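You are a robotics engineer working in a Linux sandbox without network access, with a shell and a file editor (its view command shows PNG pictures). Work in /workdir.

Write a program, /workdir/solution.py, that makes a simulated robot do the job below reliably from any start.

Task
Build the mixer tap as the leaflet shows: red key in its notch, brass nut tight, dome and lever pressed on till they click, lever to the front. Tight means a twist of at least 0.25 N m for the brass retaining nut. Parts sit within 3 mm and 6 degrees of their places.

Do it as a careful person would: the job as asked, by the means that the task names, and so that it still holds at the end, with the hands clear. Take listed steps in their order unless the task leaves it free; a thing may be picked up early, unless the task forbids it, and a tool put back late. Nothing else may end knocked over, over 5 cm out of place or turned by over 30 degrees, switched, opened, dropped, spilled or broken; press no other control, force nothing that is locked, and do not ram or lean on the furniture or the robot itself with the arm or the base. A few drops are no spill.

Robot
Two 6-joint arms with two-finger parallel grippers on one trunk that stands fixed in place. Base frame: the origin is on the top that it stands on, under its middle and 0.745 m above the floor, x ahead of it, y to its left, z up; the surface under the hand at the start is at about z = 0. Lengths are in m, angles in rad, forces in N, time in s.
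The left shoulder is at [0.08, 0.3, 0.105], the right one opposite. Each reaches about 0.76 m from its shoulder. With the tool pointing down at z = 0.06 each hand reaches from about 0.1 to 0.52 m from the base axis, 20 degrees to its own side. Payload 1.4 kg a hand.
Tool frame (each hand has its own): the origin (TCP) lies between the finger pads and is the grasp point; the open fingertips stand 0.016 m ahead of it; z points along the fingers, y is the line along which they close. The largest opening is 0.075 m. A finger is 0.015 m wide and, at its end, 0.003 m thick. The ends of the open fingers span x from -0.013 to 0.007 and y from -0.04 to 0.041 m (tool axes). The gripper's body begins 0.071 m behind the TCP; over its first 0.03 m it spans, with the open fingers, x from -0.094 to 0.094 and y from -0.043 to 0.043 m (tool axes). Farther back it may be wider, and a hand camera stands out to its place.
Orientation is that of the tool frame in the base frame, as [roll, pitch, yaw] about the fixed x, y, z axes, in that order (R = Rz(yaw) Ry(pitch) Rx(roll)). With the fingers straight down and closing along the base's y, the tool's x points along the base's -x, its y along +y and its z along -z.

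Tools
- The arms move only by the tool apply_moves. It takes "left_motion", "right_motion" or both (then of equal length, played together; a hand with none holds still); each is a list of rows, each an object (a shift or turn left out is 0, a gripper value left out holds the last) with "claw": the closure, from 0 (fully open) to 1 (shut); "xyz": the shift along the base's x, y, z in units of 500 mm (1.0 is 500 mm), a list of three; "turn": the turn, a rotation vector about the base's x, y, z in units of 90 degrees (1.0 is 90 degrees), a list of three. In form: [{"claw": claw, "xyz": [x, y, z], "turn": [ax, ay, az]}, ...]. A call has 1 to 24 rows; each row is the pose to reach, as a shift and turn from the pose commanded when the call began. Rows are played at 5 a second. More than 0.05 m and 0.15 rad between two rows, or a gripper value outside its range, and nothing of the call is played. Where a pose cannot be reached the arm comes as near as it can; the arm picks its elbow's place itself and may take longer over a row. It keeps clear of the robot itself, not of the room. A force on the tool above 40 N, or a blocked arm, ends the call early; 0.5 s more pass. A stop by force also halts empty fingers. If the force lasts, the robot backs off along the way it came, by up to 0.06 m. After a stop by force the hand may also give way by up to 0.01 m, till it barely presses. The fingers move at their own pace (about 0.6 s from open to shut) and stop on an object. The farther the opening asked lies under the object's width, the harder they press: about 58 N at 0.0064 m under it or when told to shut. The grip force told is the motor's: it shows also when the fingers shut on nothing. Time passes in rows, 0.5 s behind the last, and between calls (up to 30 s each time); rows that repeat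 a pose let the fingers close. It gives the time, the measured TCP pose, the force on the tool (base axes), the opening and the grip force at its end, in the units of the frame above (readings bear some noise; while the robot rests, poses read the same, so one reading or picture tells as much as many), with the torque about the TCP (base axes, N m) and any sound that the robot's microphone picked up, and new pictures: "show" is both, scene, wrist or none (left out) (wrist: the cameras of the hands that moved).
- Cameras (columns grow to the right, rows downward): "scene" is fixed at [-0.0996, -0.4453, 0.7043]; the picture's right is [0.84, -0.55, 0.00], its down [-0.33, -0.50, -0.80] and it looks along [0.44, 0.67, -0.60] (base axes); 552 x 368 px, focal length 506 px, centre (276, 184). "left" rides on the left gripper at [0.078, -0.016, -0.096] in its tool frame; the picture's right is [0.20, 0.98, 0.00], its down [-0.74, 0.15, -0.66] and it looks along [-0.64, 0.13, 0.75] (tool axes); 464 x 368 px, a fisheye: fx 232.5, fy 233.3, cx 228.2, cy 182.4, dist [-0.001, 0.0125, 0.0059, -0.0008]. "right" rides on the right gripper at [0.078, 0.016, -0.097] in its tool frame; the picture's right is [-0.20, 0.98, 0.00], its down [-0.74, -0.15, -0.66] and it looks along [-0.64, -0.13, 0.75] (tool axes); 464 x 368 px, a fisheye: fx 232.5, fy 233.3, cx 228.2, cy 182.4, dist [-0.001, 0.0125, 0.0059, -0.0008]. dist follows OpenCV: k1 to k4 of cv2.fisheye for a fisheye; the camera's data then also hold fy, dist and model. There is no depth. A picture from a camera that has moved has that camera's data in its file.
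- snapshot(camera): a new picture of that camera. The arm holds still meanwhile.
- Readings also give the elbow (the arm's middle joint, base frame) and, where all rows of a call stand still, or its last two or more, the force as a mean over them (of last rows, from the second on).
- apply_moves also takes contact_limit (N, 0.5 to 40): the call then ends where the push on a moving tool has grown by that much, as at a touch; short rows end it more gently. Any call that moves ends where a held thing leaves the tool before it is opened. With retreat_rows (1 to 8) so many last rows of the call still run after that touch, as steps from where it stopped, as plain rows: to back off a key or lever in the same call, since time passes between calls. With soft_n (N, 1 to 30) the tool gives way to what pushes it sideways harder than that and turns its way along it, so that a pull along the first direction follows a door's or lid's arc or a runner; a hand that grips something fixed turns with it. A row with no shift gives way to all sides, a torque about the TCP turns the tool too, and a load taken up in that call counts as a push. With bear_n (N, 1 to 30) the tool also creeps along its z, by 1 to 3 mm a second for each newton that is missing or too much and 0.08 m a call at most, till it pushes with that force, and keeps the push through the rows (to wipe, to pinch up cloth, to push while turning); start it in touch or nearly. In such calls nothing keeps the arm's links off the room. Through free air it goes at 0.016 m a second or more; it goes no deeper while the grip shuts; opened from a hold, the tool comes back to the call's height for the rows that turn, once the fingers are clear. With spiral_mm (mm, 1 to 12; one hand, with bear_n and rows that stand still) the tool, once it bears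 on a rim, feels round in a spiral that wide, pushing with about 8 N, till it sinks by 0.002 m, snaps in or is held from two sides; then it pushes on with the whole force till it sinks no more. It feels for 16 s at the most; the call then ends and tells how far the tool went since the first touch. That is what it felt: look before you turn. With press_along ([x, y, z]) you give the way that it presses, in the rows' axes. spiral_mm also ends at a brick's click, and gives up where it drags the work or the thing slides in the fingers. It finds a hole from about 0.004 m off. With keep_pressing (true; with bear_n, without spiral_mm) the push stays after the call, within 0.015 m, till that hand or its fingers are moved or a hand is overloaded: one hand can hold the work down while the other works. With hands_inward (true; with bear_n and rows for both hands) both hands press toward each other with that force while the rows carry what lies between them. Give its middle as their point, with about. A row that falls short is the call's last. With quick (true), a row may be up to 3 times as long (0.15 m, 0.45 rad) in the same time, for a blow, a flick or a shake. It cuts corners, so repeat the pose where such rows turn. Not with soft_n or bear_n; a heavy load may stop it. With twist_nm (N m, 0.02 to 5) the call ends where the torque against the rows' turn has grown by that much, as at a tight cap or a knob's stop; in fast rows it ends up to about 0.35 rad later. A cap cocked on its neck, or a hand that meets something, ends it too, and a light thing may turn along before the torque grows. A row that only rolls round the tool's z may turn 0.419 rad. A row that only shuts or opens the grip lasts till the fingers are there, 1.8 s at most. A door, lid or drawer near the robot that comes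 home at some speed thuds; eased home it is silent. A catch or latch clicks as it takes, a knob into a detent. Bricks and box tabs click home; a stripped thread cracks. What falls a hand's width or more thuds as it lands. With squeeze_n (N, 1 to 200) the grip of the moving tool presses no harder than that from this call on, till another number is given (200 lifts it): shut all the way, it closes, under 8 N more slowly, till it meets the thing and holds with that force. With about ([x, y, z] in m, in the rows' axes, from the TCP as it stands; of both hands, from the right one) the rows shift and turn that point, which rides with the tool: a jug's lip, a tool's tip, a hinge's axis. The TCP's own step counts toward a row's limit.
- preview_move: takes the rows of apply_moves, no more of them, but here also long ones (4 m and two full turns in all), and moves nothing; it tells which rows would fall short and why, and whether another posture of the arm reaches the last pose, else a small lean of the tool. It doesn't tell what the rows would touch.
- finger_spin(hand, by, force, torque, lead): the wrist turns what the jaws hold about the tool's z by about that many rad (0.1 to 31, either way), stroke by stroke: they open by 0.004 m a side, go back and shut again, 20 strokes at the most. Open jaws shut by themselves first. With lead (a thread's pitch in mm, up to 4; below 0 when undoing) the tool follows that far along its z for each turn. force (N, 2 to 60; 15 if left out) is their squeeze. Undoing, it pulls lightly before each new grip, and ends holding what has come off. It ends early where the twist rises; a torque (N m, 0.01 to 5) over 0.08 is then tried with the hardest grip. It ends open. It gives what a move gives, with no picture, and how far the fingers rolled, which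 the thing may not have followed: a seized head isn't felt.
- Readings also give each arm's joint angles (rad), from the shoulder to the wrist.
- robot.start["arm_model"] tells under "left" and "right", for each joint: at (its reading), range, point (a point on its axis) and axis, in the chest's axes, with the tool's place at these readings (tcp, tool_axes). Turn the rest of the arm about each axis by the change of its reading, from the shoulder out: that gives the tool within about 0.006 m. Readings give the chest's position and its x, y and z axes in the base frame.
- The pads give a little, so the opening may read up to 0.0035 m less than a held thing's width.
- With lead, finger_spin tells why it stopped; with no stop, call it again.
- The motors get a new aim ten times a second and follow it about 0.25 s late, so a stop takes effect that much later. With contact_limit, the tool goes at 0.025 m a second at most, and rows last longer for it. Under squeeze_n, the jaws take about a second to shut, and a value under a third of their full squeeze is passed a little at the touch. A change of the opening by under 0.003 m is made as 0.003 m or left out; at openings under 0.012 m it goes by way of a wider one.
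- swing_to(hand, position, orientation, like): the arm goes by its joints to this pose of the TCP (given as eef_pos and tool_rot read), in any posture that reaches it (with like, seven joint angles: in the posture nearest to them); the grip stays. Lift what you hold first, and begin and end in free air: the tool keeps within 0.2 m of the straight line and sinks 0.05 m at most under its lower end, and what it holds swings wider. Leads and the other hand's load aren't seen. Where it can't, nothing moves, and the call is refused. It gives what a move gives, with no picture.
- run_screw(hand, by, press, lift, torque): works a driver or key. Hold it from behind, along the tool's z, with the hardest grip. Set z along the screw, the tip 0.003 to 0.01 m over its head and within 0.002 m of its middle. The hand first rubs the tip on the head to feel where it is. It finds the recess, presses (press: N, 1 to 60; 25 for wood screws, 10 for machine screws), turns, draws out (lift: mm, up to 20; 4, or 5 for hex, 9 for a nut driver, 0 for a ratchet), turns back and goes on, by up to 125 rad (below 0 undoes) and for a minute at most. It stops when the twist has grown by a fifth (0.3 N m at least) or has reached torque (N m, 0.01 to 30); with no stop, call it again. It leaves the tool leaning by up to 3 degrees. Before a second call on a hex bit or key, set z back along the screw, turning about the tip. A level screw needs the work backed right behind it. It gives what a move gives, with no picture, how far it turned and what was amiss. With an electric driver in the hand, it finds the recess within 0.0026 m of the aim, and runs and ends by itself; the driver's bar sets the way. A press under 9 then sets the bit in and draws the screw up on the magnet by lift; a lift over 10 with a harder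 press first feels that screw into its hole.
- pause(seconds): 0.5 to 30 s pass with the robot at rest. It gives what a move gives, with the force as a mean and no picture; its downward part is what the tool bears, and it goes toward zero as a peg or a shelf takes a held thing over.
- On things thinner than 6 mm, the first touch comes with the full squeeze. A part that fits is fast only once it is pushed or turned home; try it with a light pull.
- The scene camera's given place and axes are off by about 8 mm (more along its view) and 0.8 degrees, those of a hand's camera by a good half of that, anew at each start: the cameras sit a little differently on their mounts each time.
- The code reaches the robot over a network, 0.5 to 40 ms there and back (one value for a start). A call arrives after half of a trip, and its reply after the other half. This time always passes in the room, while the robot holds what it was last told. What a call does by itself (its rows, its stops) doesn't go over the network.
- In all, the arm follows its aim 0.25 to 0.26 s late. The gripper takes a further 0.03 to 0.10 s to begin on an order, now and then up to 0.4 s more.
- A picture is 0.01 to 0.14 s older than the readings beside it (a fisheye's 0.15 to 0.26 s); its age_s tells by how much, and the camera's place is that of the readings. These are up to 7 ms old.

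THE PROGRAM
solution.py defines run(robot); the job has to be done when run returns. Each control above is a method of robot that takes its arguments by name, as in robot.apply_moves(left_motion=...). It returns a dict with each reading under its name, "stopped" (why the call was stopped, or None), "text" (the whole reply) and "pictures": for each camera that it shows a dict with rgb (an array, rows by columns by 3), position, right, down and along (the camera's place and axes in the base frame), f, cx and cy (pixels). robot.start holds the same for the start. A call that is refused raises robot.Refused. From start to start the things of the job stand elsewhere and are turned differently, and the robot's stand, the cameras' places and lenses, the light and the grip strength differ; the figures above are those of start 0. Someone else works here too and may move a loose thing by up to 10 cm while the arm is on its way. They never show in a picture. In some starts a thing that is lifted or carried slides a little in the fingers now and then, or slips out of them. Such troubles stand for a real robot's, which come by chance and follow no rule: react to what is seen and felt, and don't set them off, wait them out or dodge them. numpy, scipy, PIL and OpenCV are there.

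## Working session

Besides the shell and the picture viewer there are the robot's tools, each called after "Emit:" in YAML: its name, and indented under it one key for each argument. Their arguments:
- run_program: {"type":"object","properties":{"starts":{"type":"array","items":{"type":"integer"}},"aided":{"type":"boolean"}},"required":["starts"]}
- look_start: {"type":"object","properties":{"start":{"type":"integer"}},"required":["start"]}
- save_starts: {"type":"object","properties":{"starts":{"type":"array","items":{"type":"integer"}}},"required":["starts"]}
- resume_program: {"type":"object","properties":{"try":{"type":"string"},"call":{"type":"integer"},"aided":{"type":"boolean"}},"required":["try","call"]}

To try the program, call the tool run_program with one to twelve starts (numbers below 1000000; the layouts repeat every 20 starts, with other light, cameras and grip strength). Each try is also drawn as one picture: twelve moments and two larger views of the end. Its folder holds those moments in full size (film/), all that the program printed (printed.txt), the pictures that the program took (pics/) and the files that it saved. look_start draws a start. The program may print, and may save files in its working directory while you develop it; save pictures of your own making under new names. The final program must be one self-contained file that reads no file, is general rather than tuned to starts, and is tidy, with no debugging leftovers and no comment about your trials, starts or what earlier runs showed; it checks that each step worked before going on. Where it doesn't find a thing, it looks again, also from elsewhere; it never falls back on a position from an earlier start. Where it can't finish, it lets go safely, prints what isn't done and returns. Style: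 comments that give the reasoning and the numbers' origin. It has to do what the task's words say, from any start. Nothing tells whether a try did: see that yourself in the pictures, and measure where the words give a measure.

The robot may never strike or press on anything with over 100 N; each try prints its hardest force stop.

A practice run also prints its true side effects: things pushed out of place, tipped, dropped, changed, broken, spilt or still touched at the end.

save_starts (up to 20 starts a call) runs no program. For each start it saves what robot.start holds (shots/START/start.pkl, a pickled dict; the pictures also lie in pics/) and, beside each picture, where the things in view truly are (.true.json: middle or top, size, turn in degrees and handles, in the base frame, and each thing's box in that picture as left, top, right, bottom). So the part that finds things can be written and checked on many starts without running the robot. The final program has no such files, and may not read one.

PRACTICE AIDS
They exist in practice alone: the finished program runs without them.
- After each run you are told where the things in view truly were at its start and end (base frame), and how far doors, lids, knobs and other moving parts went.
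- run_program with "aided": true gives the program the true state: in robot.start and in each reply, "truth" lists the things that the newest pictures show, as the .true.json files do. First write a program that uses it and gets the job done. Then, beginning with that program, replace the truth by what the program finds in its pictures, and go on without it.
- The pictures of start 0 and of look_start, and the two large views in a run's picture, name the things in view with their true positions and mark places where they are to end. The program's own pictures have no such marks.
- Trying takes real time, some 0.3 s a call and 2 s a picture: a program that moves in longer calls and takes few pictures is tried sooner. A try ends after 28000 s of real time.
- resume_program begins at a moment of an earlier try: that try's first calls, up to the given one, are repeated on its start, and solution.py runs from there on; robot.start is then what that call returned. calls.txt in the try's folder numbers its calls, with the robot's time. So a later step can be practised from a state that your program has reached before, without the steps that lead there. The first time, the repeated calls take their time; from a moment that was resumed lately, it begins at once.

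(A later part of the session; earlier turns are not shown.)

```bash
cd /workdir; cat src/30_parts.py src/50_rig.py
```

```text
# ---------------------------------------------------------------- the parts
# Sizes in mm, measured in close pictures. A part's origin is the middle of its
# underside and its front (tube, key, blade) points along -y. The tap's origin
# is the middle of the brass body's upper rim, its notch toward -y.

BOARD_Z = 9 * MM
RIM_Z = 144 * MM
SLAB = [Block((-125, -130.3, -133), (125, 39.7, -105), rounded=12)]
BODY = [Lathe([(0, -105), (28.4, -105, 1), (28.4, -102), (26.5, -100), (26.5, -77, 1), (20.8, -77, 1), (20.8, -15, 1),
               (20.7, -0.4, 1), (18, -0.4, 1), (18, -35, 1), (0, -35)])]


class Part:
    """A loose part: its shape, where the pads take it and how it goes onto the tap.

    width       across the place where the pads take it
    tip         height of the fingertips on it
    entry       height of its underside over the rim where it first can meet the tap
    snug        the same where it is past every edge that it could hang on
    seat        the same where it is home
    push        the most force (N) that it is pressed with
    bulk        balls (x, y, z, radius) that cover it
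    limb        the solids that stick out of it and that the fingers must miss
    crown       opening and height at which fingertips can press on it from above
    stances     its poses on level ground, the usual one first
    """

    def __init__(self, name, core, width, tip, entry, snug, seat, push, bulk, limb=(), crown=None, stances=(shift(),)):
        self.name, self.core, self.limb, self.shape = name, core, list(limb), core + list(limb)
        self.push, self.stances = push, np.array(stances)
        self.width, self.tip, self.entry, self.snug, self.seat = np.array([width, tip, entry, snug, seat]) * MM
        self.gape = self.width + 19 * MM        # opening of the jaws on their way to it
        self.bulk = np.array(bulk) * MM
        self.crown = None if crown is None else np.array(crown) * MM
        self.keyed = len(self.shape) > 1


SPOUT = Part("spout", [Lathe([(21.45, 0, 1), (25.6, 0, 1), (25.6, 59.5, 1), (21.45, 59.5, 1)])],
             width=51, tip=14, entry=0, snug=-10, seat=-74.5, push=10,
             bulk=[(0, 0, 18, 29), (0, 0, 40, 29), (0, -178, 58, 13), (0, -172, 79, 13)]
             + [(0, -y, 16 + 0.42 * y, 12) for y in range(40, 160, 16)],
             limb=[rod((0, -27, 29), (0, -155, 82), 9), rod((0, -178, 80), (0, -178, 52), 9)],
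             # Its tube tips it over onto the outlet, unless it stands on its rests.
             stances=[shift(0, 16 * MM, 7 * MM) @ turn(0, 16 * DEG), shift()])
# Taken by the flats of its stem, so that the jaws themselves set the key's direction.
CARTRIDGE = Part("cartridge", [Lathe([(0, 0), (17.6, 0, 1), (17.6, 9, 1), (17.6, 34, 1), (11.6, 34, 1), (11.6, 49, 1), (0, 49)]),
                               Block((-4, -4.9, 49), (4, 4.9, 66.5)), Block((-2.8, -20.3, 22), (2.8, -17, 32))],
                 width=9, tip=52, entry=0, snug=-8, seat=-35, push=26, bulk=[(0, 0, 17, 23), (0, 0, 50, 17)])
NUT = Part("nut", [Lathe([(21.3, 0, 1), (23.7, 0, 1), (23.7, 13.2, 1), (11.8, 13.2, 1), (11.8, 10.2, 1), (21.3, 10.2)])],
           width=48, tip=2.5, entry=22, snug=-0.5, seat=-10, push=6,
           bulk=[(x, y, 8, 13) for x in (-10, 10) for y in (-10, 10)])
DOME = Part("dome", [Lathe([(24.8, 0, 1), (27.7, 0, 1), (27.7, 14.5), (27, 17.5), (25, 21), (21.3, 24.3), (17, 26.7),
                            (12.4, 28, 1), (12.4, 19.7, 1), (24.8, 17)])],
            width=55, tip=3, entry=14, snug=-5, seat=-15, push=25, crown=(32, 26.5),
            bulk=[(x, y, 15, 17) for x in (-10, 10) for y in (-10, 10)])
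# Chrome walls mirror the board and hardly show; the two dots and the blade's flat top do.
BLADE = shift(0, -20 * MM, 21.6 * MM) @ turn(0, -0.073)
LEVER = Part("lever", [Lathe([(0, 0), (20.3, 0, 1), (20.3, 18), (19.5, 23), (14, 24.9), (7, 25.7), (0, 26)])]
             + [Lathe([(0, 25), (2.45, 25), (2.45, 26, 1), (0, 26)], shift(x * MM)) for x in (-5.15, 5.15)],
             width=40, tip=4, entry=32, snug=24, seat=18, push=25, crown=(12, 26),
             bulk=[(0, 0, 16, 21)] + [(0, -y, 20 + 0.075 * y, 11) for y in range(30, 100, 13)],
             limb=[Block((-7.3, -80.3, -2.3), (7.3, 4.2, 2.3), BLADE), Block((-8.5, -81.5, -0.5), (8.5, 6, 0.5), BLADE)])
PARTS = [SPOUT, CARTRIDGE, NUT, DOME, LEVER]

# The kit board (origin: the middle of its top, x ahead) with its rests, and the
# leaflet that leans back just behind it.
BOARD = [Block((-155, -420, -9), (155, 420, 0))]
MAT = [Block((-115, -135, 0), (75, 135, 2))]
RESTS = [Lathe([(0, 0), (19.5, 0, 1), (19.5, 15, 1), (0, 15)], shift(60 * MM, 250 * MM)),
         Block((-76, 230, 0), (-64, 270, 55)), Block((-96, -230, 0), (-84, -190, 20))]
LEAFLET = [Block((0, -600, -50), (300, 600, 340), shift(162 * MM) @ turn(1, 25 * DEG))]
# The table, the camera's pole and the arms' own feet. Table and board count as 4 mm
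# lower than they are, for fingertips may come that much nearer to them than to other things.
ROOM = [Block((-500, -900, -100), (900, 900, -4)), Block((-100, -50, 0), (50, 50, 700))] \
    + [Lathe([(0, 0), (70, 0), (70, 150), (0, 150)], shift(0.06, y)) for y in (-0.3, 0.3)]
KIT = placed(BOARD, shift(z=-4 * MM)) + RESTS + LEAFLET


# ---------------------------------------------------------------- keeping clear

# Balls (x, y, z, radius in mm, tool axes) that cover one finger (y from its pad
# outward), and the gripper's body with its motor, the camera and its stalk.
FINGER_BALLS = np.array([(3, 2, 11, 5), (-4, 2, 8, 5), (3, 3, 1, 5), (-5, 3, 0, 5), (-12, 3, -3, 5), (1, 4, -12, 8),
                         (-17, 3, -14, 7), (0, 8, -29, 11), (-24, 6, -29, 11), (-1, 12, -52, 17), (-36, 10, -52, 19)]) * MM
HAND_BALLS = np.array([(x, y, -93, 27) for x in (-68, -37, -6) for y in (-32, 0, 32)]
                      + [(-44, 0, -130, 45), (-44, 0, -170, 48), (25, 0, -118, 20), (55, 0, -112, 20),
                         (85, 16, -104, 24), (85, -16, -104, 24)]) * MM
LINK_RADIUS = 0.05


def hand_balls(opening):
    fingers = np.column_stack([both_fingers(FINGER_BALLS[:, :3], opening), np.tile(FINGER_BALLS[:, 3], 2)])
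    return np.vstack([fingers, HAND_BALLS])


def arm_balls(hand, joints, opening, load=None):
    """Centres (base frame) and radii of balls that cover an arm and its load."""
    _, elbow, wrist, _, _, tool = hand.true_links(joints)
    own = hand_balls(opening) if load is None else np.vstack([hand_balls(opening), load])
    part = np.linspace(0, 1, 5)[:, None]
    forearm = elbow[..., None, :3, 3] * (1 - part) + wrist[..., None, :3, 3] * part
    return (np.concatenate([carry(tool, own[:, :3]), forearm], -2), np.r_[own[:, 3], np.full(len(part), LINK_RADIUS)])


def clearance(things, centres, radii):
    """The least distance between balls and things, given as (shape, pose)."""
    least = np.full(centres.shape[:-2], np.inf)
    for shape, pose in things:
        least = np.minimum(least, (distance_to(shape, carry(inverse(pose), centres)) - radii).min(-1))
    return least


# ---------------------------------------------------------------- moving

OPEN = 0.075
JOINT_MARGIN = 0.07     # the command runs ahead of the sagging arm by about this much
STRETCHED = -0.85       # with a straighter elbow than this, that command may lie out of reach
STIFFNESS = np.array([80.0, 80, 80, 10, 10, 10])    # N m per rad that a joint lags, felt on a fixed thing


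class Rig:
    """The robot, moved and read in true poses."""

    def __init__(self, robot):
        self.robot, self.reply = robot, robot.start
        self.hands = [Hand(side, robot.start) for side in ("left", "right")]
        self.rng = np.random.default_rng(0)
        self.lead = np.zeros(6)     # how far the command has run ahead of the joints since they last were free
        self.clicked = False

    def move(self, hand, rows, **options):
        """Play rows. False if they fell short or met the resistance that was sought; any other stop is a setback."""
        try:
            self.reply = self.robot.apply_moves(**{hand.side + "_motion": rows}, **options)
        except self.robot.Refused as refusal:
            raise Setback("a move was refused: %s" % refusal)
        self.clicked |= any(sound in str(self.reply.get("heard")) for sound in ("snap", "click"))
        stop = self.reply["stopped"]
        if not stop and "out of reach" not in self.reply["text"]:
            return True
        sought = stop and ("torque" in stop or "blocked" in stop and hand.effort.any())
        self.lead, hand.effort = np.zeros(6), np.zeros(6)
        if stop and not sought:
            raise Setback(stop.split(";")[0])
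        return False

    def other(self, hand):
        return self.hands[hand is self.hands[0]]

    def tool(self, hand):
        return hand.true_tool(hand.reading(self.reply))

    def joints(self, hand):
        return joints_for(hand.foot, hand.reading(self.reply))

    def opening(self, hand):
        return self.reply[hand.side + "_gripper_width"]

    def force(self, hand):
        return np.array(self.reply[hand.side + "_contact_force"])

    def torque(self, hand):
        return np.array(self.reply[hand.side + "_moment"])

    def view_of(self, hand, reply):
        view = View(reply["pictures"][hand.side])
        view.hand, view.reading, view.opening = hand, hand.reading(reply), reply[hand.side + "_gripper_width"]
        hand.place(view)
        return view

    def look(self, hand):
        """A picture, after rows that stand still: it is a quarter second older than its reading."""
        self.move(hand, [{}] * 2, show="wrist")
        return self.view_of(hand, self.reply)

    def jaws(self, hand, opening, squeeze=200):
        self.move(hand, [{"claw": float(np.clip(1 - opening / OPEN, 0, 1))}] * 2, squeeze_n=squeeze)
        return self.opening(hand)

    def play(self, hand, path, **options):
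        """Run through joint angles, one set a row.

        Rows count from the last command, and these are reckoned from the last
        reading: so whatever the arm lags behind its command is made up for.
        """
        poses = tool_at(hand.foot, np.asarray(path))
        origin = hand.reading(self.reply)
        for first in range(0, len(poses), 24):
            batch = poses[first:first + 24]
            changes = [gap(origin, pose) for pose in batch]
            rows = [{"xyz": list(change[:3] / 0.5), "turn": list(change[3:] / (90 * DEG))} for change in changes]
            if not self.move(hand, rows, **options):
                return False
            origin = batch[-1]
        self.lead = self.lead + path[-1] - self.joints(hand)
        return True

    def follow(self, hand, tools, **options):
        """Run through tool poses, one a row."""
        path = hand.joints_to_reach(tools)
        if joint_room(path).min() < 0:
            raise Setback("the %s arm cannot reach along that way" % hand.side)
        return self.play(hand, path, **options)

    def glide(self, hand, goal, step=0.025):
        """Take the tool straight to a goal."""
        change = gap(self.tool(hand), goal)
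        self.follow(hand, blend(self.tool(hand), goal, int(max(length(change[:3]) / step, length(change[3:]) / 0.12)) + 1))

    def settle(self, hand, goal, within=0.7 * MM):
        """Glide to a goal in free air and correct till friction has let the tool get there."""
        for share in (1, 1, 0.7, 0.7, 0.7):
            change = gap(self.tool(hand), goal)
            if length(change[:3] * [1, 1, 0.5]) < within and length(change[3:]) < 0.6 * DEG:
                break
            self.glide(hand, moved(self.tool(hand), change * share))
        self.lead = np.zeros(6)

    def bear(self, hand, goal, point, force=(0, 0, 0), torque=(0, 0, 0)):
        """Step toward a goal while bearing on a point with a force and a torque.

        A command that merely lies beyond the work would tip the soft wrist and
        wedge the part. So each joint is led by just what its share of the load bends it.
        """
        joints = self.joints(hand)
        effort = jacobian(joints, point - hand.foot).T @ np.r_[force, torque]
        more, hand.effort = (effort - hand.effort) / STIFFNESS, effort
        aim = hand.joints_to_reach(goal) + more
        if not np.isfinite(aim).all():
            raise Setback("the %s arm cannot reach that far" % hand.side)
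        aim = np.clip(aim + self.lead, JOINT_LOW + 0.04, JOINT_HIGH - 0.04) - self.lead
        return self.play(hand, self.sweep(hand, joints, aim))

    def ease(self, hand):
        """Take the command back to where the arm is, so that it bears on nothing."""
        joints, hand.effort = self.joints(hand), np.zeros(6)
        self.play(hand, self.sweep(hand, joints, joints - self.lead))
        self.lead = np.zeros(6)

    def sweep(self, hand, start, goal):
        """Joint angles from start to goal, in steps that are short enough for rows."""
        tools = tool_at(hand.foot, np.linspace(start, goal, 13))
        steps = np.array([gap(a, b) for a, b in zip(tools, tools[1:])])
        count = int(12 * max(length(steps[:, :3]).max() / 0.035, length(steps[:, 3:]).max() / 0.12)) + 1
        return np.linspace(start, goal, count + 1)[1:]

    def room(self, hand, joints, things, opening=None, load=None):
        """Clearance of an arm from things and from the other arm."""
        centres, radii = arm_balls(hand, joints, self.opening(hand) if opening is None else opening, load)
        idle = self.other(hand)
        others, sizes = (part[2 * len(FINGER_BALLS) - 1::2] for part in arm_balls(idle, self.joints(idle), OPEN))
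        # The robot itself refuses to bring its arms within some centimetres.
        apart = (length(centres[..., ::3, None, :] - others) - sizes - radii[::3, None]).min((-1, -2)) - 0.05
        return np.minimum(clearance(things, centres, radii), apart)

    def way_to(self, hand, goal, things, load):
        """Joint angles from where the arm is to a goal, between which it keeps clear of things."""
        start = self.joints(hand)
        ends = self.room(hand, np.array([start, goal]), things, load=load)
        for spread in np.linspace(0, 1, 250):
            # Stops on the way are the ends, or what lies between, with the forearm raised.
            parts = np.sort(self.rng.uniform(-0.3, 1.3, self.rng.integers(1, 3) if spread else 0)).clip(0, 1)
            stops = start + parts[:, None] * (goal - start) + self.rng.normal(size=(len(parts), 6)) * 0.3 * spread
            stops += np.outer(self.rng.uniform(0.1, 0.25 + 0.7 * spread, len(parts)), [0, -0.3, -0.8, 0.5, 0, 0])
            stops[:, 2] = np.maximum(stops[:, 2], STRETCHED)
            stops = [start, *np.clip(stops, JOINT_LOW + 0.12, JOINT_HIGH - 0.12), goal]
            path = np.vstack([np.linspace(a, b, 16) for a, b in zip(stops, stops[1:])])
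            tcp = tool_at(hand.foot, path)[:, :3, 3]
            # Keep 25 mm off, or as much as the nearer end of the way allows.
            wanted = np.minimum(0.025, np.minimum(ends[0] + 0.3 * length(tcp - tcp[0]),
                                                  ends[1] + 0.3 * length(tcp - tcp[-1]))) - 0.002
            if (self.room(hand, path, things, load=load) >= wanted).all():
                return stops
        raise Setback("the %s arm finds no clear way" % hand.side)

    def travel(self, hand, goal, things, load=None):
        """Take the arm to joint angles, round whatever is in the way."""
        if joint_room(goal) < 0:
            raise Setback("the %s arm cannot reach that pose" % hand.side)
        for _ in range(3):
            way = self.way_to(hand, goal, things, load)
            self.play(hand, np.vstack([self.sweep(hand, a, b) for a, b in zip(way, way[1:])]))
            if np.abs(self.joints(hand) - goal).max() < 0.12:
                return
        raise Setback("the %s arm does not get where it is sent" % hand.side)
```

```bash
cd /workdir; cat src/40_calib.py src/60_survey.py
```

```text
# ---------------------------------------------------------------- the hands' true places
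# The motors' readings are off by about a degree a joint and the cameras sit
# up to a centimetre from their given places. Both are measured from pictures.

# Edges of one finger as its camera sees them (mm, tool axes, y from the pad
# outward), each with the number of points to match.
FINGER_EDGES = [((-12, 0, 4.6), (-43.5, 0, -40.5), 24), ((-12, 0, 4.6), (-4.9, 0, 12.4), 2),
                ((-4.9, 0, 12.4), (8.3, 0.3, 16), 2), ((8.3, 0.3, 16), (7.8, 6.2, -14.8), 10),
                ((7.8, 6.2, -14.8), (8.8, 17.9, -45.5), 20), ((5.6, 0, 9.5), (11.4, 0, -50.5), 14)]
# The finger's end and its root as convex pieces, and the rail it runs on.
FINGER_PIECES = [[(8, 0, 16), (-5, 0, 12.5), (-12, 0, 4.6), (-26, 0, -15), (8, 6.2, -15), (8, 0, -15)],
                 [(-26, 0, -15), (8, 6.2, -15), (8, 0, -15), (-64, 0, -70), (13, 0, -72), (13, 30, -72), (9, 26, -60)]]
RAIL = list(itertools.product((-70, 20), (-62, 62), (-66, -140)))


def both_fingers(points, opening):
    return np.vstack([points + [0, opening / 2, 0], points * [1, -1, 1] - [0, opening / 2, 0]])


def pairs_between(corners, count):
    """Points on all lines between the corners (mm) of a convex piece."""
    part = np.linspace(0, 1, count)[:, None]
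    return np.vstack([a + part * (b - a) for a, b in itertools.combinations(np.array(corners) * MM, 2)])


class Hand:
    """What is known of one arm: where its tool and camera truly are for a reading."""

    def __init__(self, side, start):
        self.side = side
        first_axis = np.array(start["arm_model"][side]["point"][0]) + start["chest position"]
        self.foot = np.array([first_axis[0], first_axis[1], start["chest position"][2] - SHOULDER[2]])
        self.mount = inverse(self.reading(start)) @ View(start["pictures"][side]).pose
        self.offsets, self.give, self.base = np.zeros(6), np.zeros(6), np.eye(4)
        self.effort = np.zeros(6)       # joint torques with which it presses on something

    def reading(self, reply):
        rotation = Rotation.from_euler("xyz", reply[self.side + "_tool_rot"]).as_matrix()
        return pose_of(reply[self.side + "_eef_pos"], rotation)

    def joint_error(self, joints):
        """True minus read angles: fixed offsets, and flex under the arm's weight and effort."""
        return self.offsets + self.give * (weight_torques(joints) - self.effort)

    def true_links(self, joints):
        return [self.base @ frame for frame in links(self.foot, joints + self.joint_error(joints))]

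    def true_tool(self, reading):
        return self.true_links(joints_for(self.foot, reading))[-1]

    def joints_to_reach(self, tool):
        """The joint readings at which the tool truly has this pose."""
        joints = joints_for(self.foot, inverse(self.base) @ tool)
        return joints - self.joint_error(joints - self.offsets)

    def place(self, view):
        """Give a picture of this hand's camera its pose, and mask the fingers in it."""
        view.tool = self.true_tool(view.reading)
        view.pose = view.tool @ self.mount
        pieces = [pairs_between(RAIL, 12)]
        for piece in FINGER_PIECES:
            pieces += np.split(both_fingers(pairs_between(piece, 6), view.opening), 2)
        covered = np.zeros_like(view.in_frame)
        for piece in pieces:
            outline = cv2.convexHull(np.rint(view.project(carry(view.tool, piece))).astype(np.int32))
            cv2.fillConvexPoly(covered, outline, 1)
        view.clear = view.in_frame * (1 - cv2.dilate(covered, np.ones((5, 5), np.uint8)))

    def find_mount(self, views):
        """Shift the camera on its mount till the fingers' edges lie where the views show them."""
        points, directions = [], []
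        for first, last, count in FINGER_EDGES:
            first, last = np.array(first) * MM, np.array(last) * MM
            points.append(first + (np.arange(count)[:, None] + 0.5) / count * (last - first))
            directions.append(np.tile(unit(last - first), (count, 1)))
        points, directions = np.vstack(points), np.vstack(directions)
        for view in views:
            self.place(view)
        doubt = 6 * MM
        x, support = fit_contours(
            views, lambda view, x: (both_fingers(points, view.opening), both_fingers(directions, 0)),
            lambda view, x, places: carry(view.tool, places - x * doubt), 3, whole_frame=True)
        self.mount = shift(*x * doubt) @ self.mount
        for view in views:
            self.place(view)
        return np.concatenate(support).mean()


def features_of(view):
    """Rays (camera axes) and descriptors of the picture's distinctive spots."""
    grey = (255 * (view.tones[..., 0] / 255) ** 0.6).astype(np.uint8)
    grey = cv2.createCLAHE(2.0, (6, 6)).apply(grey)
    mask = cv2.erode(view.clear, np.ones((9, 9), np.uint8))
    spots, descriptors = cv2.SIFT_create(700, contrastThreshold=0.012).detectAndCompute(grey, mask)
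    if len(spots) < 2:
        return np.zeros((2, 3)), np.zeros((2, 128))
    # OpenCV's SIFT works on a doubled picture and reports 0.25 px too much.
    return view.own_rays(np.array([spot.pt for spot in spots]) - 0.25), unit(np.sqrt(descriptors))


def matched_rays(views):
    """Rows of (view, other view, ray, other ray) that seem to show the same spot."""
    features = [features_of(view) for view in views]
    rows = [np.zeros((0, 8))]
    for i, j in itertools.combinations(range(len(views)), 2):
        likeness = features[i][1] @ features[j][1].T
        best = likeness.argmax(1)
        second, first = np.sqrt(2.0001 - 2 * np.partition(likeness, -2, 1)[:, -2:].T)
        own = np.flatnonzero((likeness.argmax(0)[best] == np.arange(len(best))) & (first < 0.78 * second))
        a, b = features[i][0][own], features[j][0][best[own]]
        base = views[j].eye - views[i].eye
        skew = (np.cross(unit(base), a @ views[i].pose[:3, :3].T) * (b @ views[j].pose[:3, :3].T)).sum(1)
        keep = np.flatnonzero(np.abs(skew) < 0.15)
        if len(keep) >= 8 and length(base) > 0.02:
            keep = keep[np.argsort(first[own][keep])[:80]]
            rows.append(np.column_stack([np.tile([i, j], (len(keep), 1)), a[keep], b[keep]]))
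    return np.vstack(rows)


# What is sought of an arm, as (usual value, scatter), measured on this robot:
# the six joints' offsets, their give (rad per N m), the camera's turn on its
# mount, and the shift and tilt of the arm's foot.
UNKNOWNS = np.vstack([np.array([(0, 0.7), (0, 0.8), (1.3, 0.8), (-0.7, 2.4), (0, 1.5), (0, 2)]) * DEG,
                      [(0, 0), (0.0003, 0.0007), (0.0005, 0.002), (0.002, 0.007), (0.02, 0.008), (0.007, 0.02)],
                      np.array([(0, 0.35)] * 3) * DEG, np.array([(4.5, 12), (0, 4), (-1, 4)]) * MM,
                      np.array([(0, 0.3), (-1.2, 0.5), (0, 0)]) * DEG])
# In usual working postures the fingertips lie only some millimetres from their reading.
USUAL = joints_for(np.zeros(3), shift([0.24, 0.34, 0.3, 0.3], [0, 0, -0.15, 0.15], [0.04, 0.11, 0.08, 0.08]) @ FINGERS_DOWN)
TIP_DOUBT = np.array([4, 5, 3]) * MM
PLAY = 0.1 * DEG


def calibrate(hands, views):
    """Fit the arms' errors so that the rays to the same spot meet in all views.

    A camera turns about the fingertips, which find_mount has pinned, and each
    view has the play of the joints to itself. Returns the number of matches
    that then agree within a pixel.
    """
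    spots = matched_rays(views)
    first, second = spots[:, :2].T.astype(int)
    mounts = [hand.mount for hand in hands]
    joints = np.array([joints_for(view.hand.foot, view.reading) for view in views])
    shared = len(hands) * len(UNKNOWNS)

    def cameras(x):
        poses = np.zeros((len(views), 4, 4))
        played = joints + x[shared:].reshape(-1, 6) * PLAY
        for hand, mount, scaled in zip(hands, mounts, x[:shared].reshape(len(hands), -1)):
            hand.offsets, hand.give, swivel, stand = np.split(UNKNOWNS[:, 0] + scaled * UNKNOWNS[:, 1], [6, 12, 15])
            hand.mount = twist(np.r_[0, 0, 0, swivel]) @ mount
            hand.base = shift(*hand.foot) @ twist(stand) @ shift(*-hand.foot)
            own = np.array([view.hand is hand for view in views])
            poses[own] = hand.true_links(played[own])[-1] @ hand.mount
        return poses

    def misses(x):
        """By how many pixels the rays miss each other, then how far the fingertips are off."""
        poses = cameras(x)
        a = np.einsum("nij,nj->ni", poses[first, :3, :3], spots[:, 2:5])
        b = np.einsum("nij,nj->ni", poses[second, :3, :3], spots[:, 5:8])
        base = unit(poses[second, :3, 3] - poses[first, :3, 3])
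        across_a, across_b = np.cross(base, a), np.cross(base, b)
        skew = (across_a * b).sum(1) / np.sqrt((across_a ** 2 + across_b ** 2).sum(1))
        tips = [(hand.true_links(USUAL)[-1] - tool_at(hand.foot, USUAL))[:, :3, 3] / TIP_DOUBT for hand in hands]
        return np.r_[skew * views[0].focal[0], np.ravel(tips)]

    x = np.zeros(shared + 6 * len(views))
    # Gauss-Newton steps that heed a match less and less beyond a narrowing tolerance (px).
    for tolerance in (12, 8, 5, 3, 2, 1.4, 1, 0.6, 0.6):
        miss, step = misses(x), np.zeros(len(x))
        slopes = np.column_stack([misses(x + 1e-4 * e) - miss for e in np.eye(len(x))]) / 1e-4
        for _ in range(6):
            weights = np.ones(len(miss))
            weights[:len(spots)] = 1 / (tolerance ** 2 + (miss + slopes @ step)[:len(spots)] ** 2)
            weighted = slopes.T * weights
            step = -np.linalg.solve(weighted @ slopes + np.eye(len(x)), weighted @ miss + x)
        x = x + step
    agreeing = int((np.abs(misses(x)[:len(spots)]) < 1).sum())
    for view, pose in zip(views, cameras(x)):
        view.hand.place(view)
        view.pose, view.tool = pose, pose @ inverse(view.hand.mount)
    return agreeing


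# ---------------------------------------------------------------- looking round

# Postures of the left arm that keep the hand above 0.19 m, over the tallest
# part, and together show the whole board from several sides. The first is also
# where an idle arm waits, well off to its own side.
SURVEY = np.array([[0.69, -0.04, -0.13, -0.14, -0.28, -1.7], [-0.87, 0.08, -0.21, -0.18, 0.29, 0.61],
                   [-0.32, 0.21, -0.18, -0.6, -1.19, 1.28], [-0.11, 0.56, -0.73, -0.3, -0.95, 1.67],
                   [0.0, -0.1, -0.95, -0.13, -1.08, 1.29], [0.34, -0.16, -0.23, -0.22, 0.26, 1.66]])
MIRROR = np.array([-1, 1, 1, 1, -1, -1])
# While it is not known what stands where, the hands keep out of this layer.
UNKNOWN = [([Block((-500, -900, -100), (900, 900, 150))], np.eye(4))]
CLEAR_SIGHT = unit(np.array([-0.3, 0, 0.95]))       # tool axes; from the camera past the fingertips


def postures(hand):
    return SURVEY * (MIRROR if hand.side == "right" else 1)


def rise(rig, hand, lift, step=0.015):
    """Take the TCP straight up, tipping the fingers outward as far as the arm needs."""
    start = rig.tool(hand)
    out = np.arctan2(*(start[:2, 3] - hand.foot[:2])[::-1])
    axis = np.array([np.sin(out), -np.cos(out), 0])
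    path, tip = [], 0.0
    for height in np.linspace(0, lift, int(lift / step) + 2)[1:]:
        tips = tip + np.arange(0, 0.13, 0.01)
        joints = hand.joints_to_reach(np.array([moved(start, np.r_[0, 0, height, axis * t]) for t in tips]))
        best = np.argmax(np.minimum(joint_room(joints), JOINT_MARGIN))
        if joint_room(joints[best]) > -0.05:
            tip = tips[best]
            path.append(joints[best])
    if path:
        rig.play(hand, path)


def retire(rig, hand, things):
    """Take an empty hand up and out of the way."""
    if np.abs(rig.joints(hand) - postures(hand)[0]).max() > 0.15:
        if rig.tool(hand)[2, 3] < 0.2:
            rise(rig, hand, 0.2 - rig.tool(hand)[2, 3])
        rig.travel(hand, postures(hand)[0], things)


def survey(rig, hands, things):
    """Pictures of the whole board from the cameras of these empty hands."""
    views = []
    for hand in hands:
        retire(rig, hand, things)
    for hand in hands:
        rig.jaws(hand, OPEN)
        for joints in np.roll(postures(hand), -1, 0):
            if rig.room(hand, joints, things) > 0.01:
                rig.travel(hand, joints, things)
                views.append(rig.look(hand))
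    return views


def look_from_elsewhere(rig, hands, point, views, things):
    """A near picture of a point, from a side from which these views do not show it; None if no hand can take one."""
    known = np.array([unit(view.eye - point) for view in views
                      if view.shows(view.project(point)) and length(view.eye - point) < 0.4] + [-UP])
    best = (-np.inf, None, None)
    for hand in hands:
        joints = rig.rng.uniform((-1.5, -0.4, STRETCHED, -1.4, -1.2, -1.8), (1.5, 1.1, 0.5, -0.13, 1.2, 1.8), (30000, 6))
        tools = hand.true_links(joints)[-1]
        away = (tools @ hand.mount)[:, :3, 3] - point
        aimed = np.flatnonzero(((tools[:, :3, :3] @ CLEAR_SIGHT * unit(away)).sum(1) < -0.95) & (length(away) < 0.4))
        # A turn of 30 degrees from every known side is worth going 0.1 m farther off.
        worth = np.arccos((unit(away[aimed]) @ known.T).max(1)) - 5 * length(away[aimed])
        if len(aimed):
            worth[rig.room(hand, joints[aimed], things) < 0.02] = -np.inf
            if worth.max() > best[0]:
                best = (worth.max(), hand, joints[aimed[worth.argmax()]])
    _, hand, joints = best
    if hand is not None:
        rig.travel(hand, joints, things)
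        view = rig.look(hand)
        retire(rig, hand, things)
        return view
```

```bash
cd /workdir; cat src/65_find.py
```

```text
# ---------------------------------------------------------------- what is where

def seat_of(part, yaw=0.0):
    """A part's pose on the tap when it is home. The tube's weight tips the spout within its play."""
    droop = shift(0, 0.6 * MM, 0.5 * MM) @ turn(0, 1.4 * DEG) if part is SPOUT else np.eye(4)
    return shift(z=part.seat) @ turn(2, yaw) @ droop


class Bench:
    """The poses of the board, the tap and the loose parts, and of the fitted parts on the tap."""

    def __init__(self):
        self.board = self.tap = None
        self.loose, self.fitted = {}, {}

    def tap_shape(self, but=None):
        return SLAB + BODY + [solid for part, seat in self.fitted.items() if part is not but for solid in placed(part.shape, seat)]

    def fixtures(self):
        return [(ROOM, np.eye(4)), (KIT, self.board)]

    def others(self, but):
        return [(part.shape, pose) for part, pose in self.loose.items() if part is not but]

    def things(self, but=None):
        return self.fixtures() + [(self.tap_shape(but), self.tap)] + self.others(but)

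    def with_spout(self, yaw):
        """The bench as it will be with the spout on the tap at this yaw."""
        later = copy.copy(self)
        later.fitted = {**self.fitted, SPOUT: seat_of(SPOUT, yaw)}
        return later

    def over_tap(self, pose):
        """Whether a pose is near the tap's axis, so that a part there is on the tap or above it."""
        return length((inverse(self.tap) @ pose)[:2, 3]) < 0.025

    def note(self, part, pose):
        """File a part's measured pose. It counts as loose unless it is square on the tap and far enough down."""
        self.loose.pop(part, None)
        self.fitted.pop(part, None)
        own = inverse(self.tap) @ pose
        square = self.over_tap(pose) and lean_of(own) < 6 * DEG and (part not in (CARTRIDGE, LEVER) or abs(yaw_of(own)) < 8 * DEG)
        # Spout and cartridge go home in one push; the others are screwed or pressed on from where they land.
        if square and part in (SPOUT, CARTRIDGE) and own[2, 3] < part.seat + 3.5 * MM:
            self.fitted[part] = seat_of(part, yaw_of(own) * (part is SPOUT))
        elif square and part not in (SPOUT, CARTRIDGE) and own[2, 3] < part.snug + 2 * MM:
            self.fitted[part] = shift(z=max(own[2, 3], part.seat))
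        else:
            self.loose[part] = pose

    def floor_at(self, points):
        """The height of the table, board, mat or slab under points (x, y)."""
        heights = np.zeros(np.shape(points)[:-1])
        for (block,), pose in ((BOARD, self.board), (MAT, self.board), (SLAB, self.tap)):
            own = (points - pose[:2, 3]) @ pose[:2, :2]
            inside = ((own > block.low[:2]) & (own < block.high[:2])).all(-1)
            heights[inside] = pose[2, 3] + block.high[2]
        return heights


# ---------------------------------------------------------------- searching the pictures

# Of a thing's contours about half show as edges, and under a quarter where it is not.
SEEN, PLAIN = 0.28, 0.39
CELL = 1.5 * MM     # about what a pixel covers in the survey's pictures
BALL = unit(np.array([corner for corner in itertools.product((-1.0, 0, 1), repeat=3) if any(corner)]))


def level_grid(centre, half, cell):
    """Points of a level rectangle, so many cells to either side of a centre."""
    steps = [np.arange(-count, count + 1) * cell for count in half]
    return centre + np.stack(np.broadcast_arrays(steps[0][:, None], steps[1], 0.0), -1)


def edge_field(view, grid):
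    """The edges that a view shows on a grid, as complex numbers: strength (0 to 1) and twice the direction."""
    pixels = view.project(grid)
    tones = sample(view.tones, pixels)
    slopes = (cv2.Sobel(tones, cv2.CV_32F, 0, 1) + 1j * cv2.Sobel(tones, cv2.CV_32F, 1, 0)) / 8
    field = (slopes ** 2).sum(-1) / ((np.abs(slopes) ** 2).sum(-1) + (0.035 * (tones[..., 0] + 25)) ** 2)
    shown = cv2.erode(view.shows(pixels).astype(np.uint8), np.ones((3, 3), np.uint8))
    real, imaginary = (cv2.GaussianBlur(-part * shown, (0, 0), 1) for part in (field.real, field.imag))
    return real + 1j * imaginary, shown


def votes(field, places, directions, reach):
    """How well a field's edges bear out contour points (cells from its middle), for each shift within reach."""
    windows = np.lib.stride_tricks.sliding_window_view(field, tuple(2 * np.array(reach) + 1))
    last = np.array(windows.shape[:2]) - 1
    cells = np.clip(np.rint(places + last / 2), 0, last).astype(int)
    weights = (unit(directions) @ [1, -1j]).astype(np.complex64) ** 2
    return np.tensordot(weights, windows[cells[:, 0], cells[:, 1]], 1).real / max(len(cells), 1)


def find_plate(views, block, height, yaws):
    """The pose of a block that lies flat somewhere in front of the robot, from the edges of its top."""
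    centre, cell, reach = np.array([0.34, 0, height]), 2 * CELL, (70, 130)
    middle, half = (block.high + block.low) / 2, (block.high - block.low) / 2
    extent = np.abs(carry(turn(2, yaws), np.array([half, half * [1, -1, 1]])))[..., :2].max((0, 1))
    fields, shown = zip(*(edge_field(view, level_grid(centre, reach + np.ceil(extent / cell), cell)) for view in views))
    field = np.sum(fields, 0) / (np.sum(shown, 0, np.float32) + 1)
    points, directions = block.contours(None, 0.01)
    top = points[:, 2] == block.high[2]
    scores = np.array([votes(field, carry(spin, points[top] - middle)[:, :2] / cell, carry(spin, directions[top])[:, :2], reach)
                       for spin in turn(2, yaws)])
    k, i, j = np.unravel_index(scores.argmax(), scores.shape)
    return pose_of(level_grid(centre, reach, cell)[i, j]) @ turn(2, yaws[k]) @ shift(-middle[0], -middle[1], -block.high[2])


def fit_tap(bench, views, guess):
    return fit_shape(best_views(views, guess[:3, 3])[:4], bench.tap_shape(SPOUT), guess, [3 * MM, 3 * MM, MM, 0, 0, DEG])


def find_tap(bench, views):
    """The tap's pose, and how much of it shows. Of the slab's two long sides, the body stands at the back."""
    slab = SLAB[0]
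    plate = find_plate(views, slab, RIM_Z + slab.high[2], np.arange(0, 180, 1.5) * DEG)
    guesses = [plate, plate @ shift(y=slab.low[1] + slab.high[1]) @ turn(2, np.pi)]
    return max((fit_tap(bench, views, guess) for guess in guesses), key=lambda fit: fit[1])


def fit_spout(bench, views):
    """The fitted spout's pose on the tap, and how much of its tube shows there. It may have swung round."""
    def fit(yaw):
        pose, support = fit_shape(views, SPOUT.limb, bench.tap @ seat_of(SPOUT, yaw), [0.3 * MM, 0.3 * MM, MM, 0.7 * DEG, 0, 3 * DEG],
                                  [(bench.tap_shape(SPOUT), bench.tap)])
        return seat_of(SPOUT, yaw_of(inverse(bench.tap) @ pose)), support

    last = yaw_of(bench.fitted[SPOUT])
    near = fit(last)
    return near if near[1] > PLAIN else max(map(fit, last + np.arange(-90, 91, 6) * DEG), key=lambda entry: entry[1])


def best_views(views, point, things=()):
    """The views in the order of how well they show a point: near, steep and unhidden ones first."""
    def rank(view):
        away = view.eye - point
        sight = point + np.linspace(0.03, 0.25, 23)[:, None] * unit(away)
        return length(away) ** 2 / max(away[2], MM) + 2 * (not view.shows(view.project(point))) + 2 * (clearance(things, sight, 0.01) < 0)

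    return sorted(views, key=rank)


@functools.lru_cache(None)
def outline_from(part, direction):
    return seen_contours(part.shape, 0.3 * unit(np.array(direction, float)) + 0.02 * UP, 4 * MM)


class Search:
    """Looks for a part in a set of views, by the edges that these show on the level of its middle."""

    CENTRE, HALF = np.array([0.35, 0, 0]), (300, 560)

    def __init__(self, bench, views, part):
        self.bench, self.views, self.part = bench, views, part
        self.tap = [(bench.tap_shape(part), bench.tap)]
        self.level = BOARD_Z + part.bulk[:, 2].mean()
        self.grid = level_grid(self.CENTRE + self.level * UP, self.HALF, CELL)

    def cells(self, view, points):
        """Where the view's rays through points meet the level, in cells from the grid's middle."""
        rays = points - view.eye
        return (view.eye + rays * (self.level - view.eye[2]) / rays[..., 2:] - self.CENTRE)[..., :2] / CELL

    def fields(self):
        """Each view's edges and where it shows the level, without those of the other loose parts."""
        fields = {}
        for view in self.views:
            field, shown = edge_field(view, self.grid)
            for other, pose in self.bench.loose.items():
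                for centre, radius in zip(carry(pose, other.bulk[:, :3]), other.bulk[:, 3]) if other is not self.part else ():
                    rim = self.cells(view, centre + radius * BALL) + self.HALF
                    cv2.fillConvexPoly(shown, cv2.convexHull(np.clip(rim[:, ::-1], -1e4, 1e4).astype(np.int32)), 0)
            fields[view] = field * shown, shown
        return fields

    def spots(self):
        """The places on the floor within reach where most views show more edges than round about."""
        bench, grid, spots = self.bench, self.grid[::3, ::3], []
        maps = [np.ma.array(cv2.GaussianBlur(np.abs(field) ** 2, (0, 0), 6)[::3, ::3],
                            mask=(shown[::3, ::3] == 0) | (length(grid - view.eye) > 0.6)) for view, (field, shown) in self.fields.items()]
        busy = np.ma.median(np.ma.array(maps), 0).filled(0).astype(np.float32)
        busy -= 0.5 * cv2.GaussianBlur(busy, (0, 0), 10)
        busy[(length(np.abs(grid[..., :2]) - (0.06, 0.3)) > 0.55) | (grid[..., 0] < 0.1)] = -1
        busy[clearance([(ROOM, shift()), (LEAFLET, bench.board)], grid[..., None, :], 0.005) < 0] = -1
        for _ in range(170):
            spots.append(grid[np.unravel_index(busy.argmax(), busy.shape)][:2])
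            busy[np.abs(grid[..., :2] - spots[-1]).max(-1) < 0.022] = -1
        return np.column_stack([spots, bench.floor_at(np.array(spots))])

    def best_near(self, poses, reach):
        """Of these poses, each shifted on the level within reach, the one that the edges bear out best."""
        scores = np.zeros((len(poses), 2 * reach + 1, 2 * reach + 1))
        # The three best views decide; the next two settle ties.
        for weight, view in zip((1, 1, 1, 0.5, 0.5), best_views(self.views, poses[0, :3, 3] + 0.02 * UP, self.tap)):
            for score, pose, eye in zip(scores, poses, carry(inverse(poses), view.eye)):
                points, directions = outline_from(self.part, tuple(np.rint(4 * unit(eye - 0.02 * UP)).astype(int)))
                ends = self.cells(view, carry(pose, np.array([points, points + MM * directions])))
                score += weight * votes(self.fields[view][0], ends[0], ends[1] - ends[0], (reach, reach))
        k, i, j = np.unravel_index(scores.argmax(), scores.shape)
        return scores.max(), shift((i - reach) * CELL, (j - reach) * CELL) @ poses[k]

    def guesses(self, stance):
        """The likeliest poses of the part in a stance on the floor."""
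        part, poses = self.part, []
        # Yaws so close together that the part's far end moves by under 12 mm.
        yaws = np.linspace(0, 2 * np.pi, int(length(part.bulk[:, :2]).max() / (2 * MM)) + 1, endpoint=False)
        found = [self.best_near(pose_of(spot) @ turn(2, yaws) @ stance, 15) for spot in self.spots]
        for _, pose in sorted(found, key=lambda entry: -entry[0]):
            new = all(length(gap(pose, other) * [1, 1, 1, 0.02, 0.02, 0.02 * part.keyed]) > 0.008 for other in poses)
            if len(poses) < 5 and new and part_room(part, pose, [(BODY, self.bench.tap)]) > -0.012:
                poses.append(pose)
        return poses

    def verify(self, guess, tilt=0.0):
        """How much of the part shows in the pose that fits best near a guess, and that pose."""
        part = self.part
        views = best_views(self.views, guess[:3, 3] + 0.02 * UP, self.tap)[:3]
        tilt = max(tilt, 3 * DEG * (part is SPOUT or lean_of(guess) > 2 * DEG))
        doubt = [3 * MM, 3 * MM, (3 if tilt else 1.5) * MM, tilt, tilt, 2 * DEG * bool(part.limb)]
        pose, _ = fit_shape(views, part.shape, guess, doubt, self.tap)
        # Each view may be off by itself. A lone limb is no proof: one bar looks like another.
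        shown = [np.mean([fit_shape([view], shape, pose, [1.5 * MM] * 3 + [0] * 3, self.tap)[1] for view in views])
                 for shape in [part.shape] + [part.core] * bool(part.limb)]
        return np.prod(shown) ** (1 / len(shown)), pose

    def findings(self, last):
        """Lists of what verify gives: where the part was last, then in the places that are less and less likely."""
        bench, part = self.bench, self.part
        if last is not None:
            yield [self.verify(last)]
        if last is not None and bench.over_tap(last):
            spin = turn(2, yaw_of(inverse(bench.tap) @ last))
            yield [self.verify(bench.tap @ shift(z=height) @ spin, tilt) for tilt in (DEG, 6 * DEG)
                   for height in np.arange(part.seat, part.entry + 7 * MM, 7 * MM)]
        for stance in part.stances:
            yield [self.verify(guess) for guess in self.guesses(stance)]

    def best(self, last):
        """How much of the part shows where it most likely is, and its pose there."""
        best = (0.0, last)
        for found in self.findings(last):
            best = max(found + [best], key=lambda entry: entry[0])
            if best[0] > PLAIN:
                break
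        return best


def key_direction(views, pose):
    """The cartridge's pose, turned till its key lies where the views show red; and how red that is (0 to 1)."""
    poses = pose @ turn(2, np.arange(0, 360, 5) * DEG)
    places = np.array([(0, -20.5, 27), (0, -19.5, 32)]) * MM
    redness = []
    for view in best_views(views, carry(pose, places[0]))[:6]:
        grey, red, yellow = np.moveaxis(view.tones, -1, 0)
        # More red than green, and no more green than blue: brass and the board are out.
        tint = cv2.GaussianBlur(np.clip(np.minimum(red, 1.5 * red - yellow) / (grey + 25) - 0.1, 0, 1), (0, 0), 1)
        fitted = fit_shape([view], CARTRIDGE.shape[:1], pose, [1.5 * MM] * 3 + [0] * 3)[0] @ inverse(pose) @ poses
        eyes = unit(carry(inverse(poses), view.eye) - places[0])
        facing = np.column_stack([eyes[:, 1] < 0.1, (eyes[:, 1] < 0.35) & (eyes[:, 2] > 0)])
        pixels = view.project(carry(fitted, places))
        redness.append((sample(tint, pixels) * view.shows(pixels) * facing).max(1))
    redness = np.sum(redness, 0)
    return redness.max(), poses[redness.argmax()]
```

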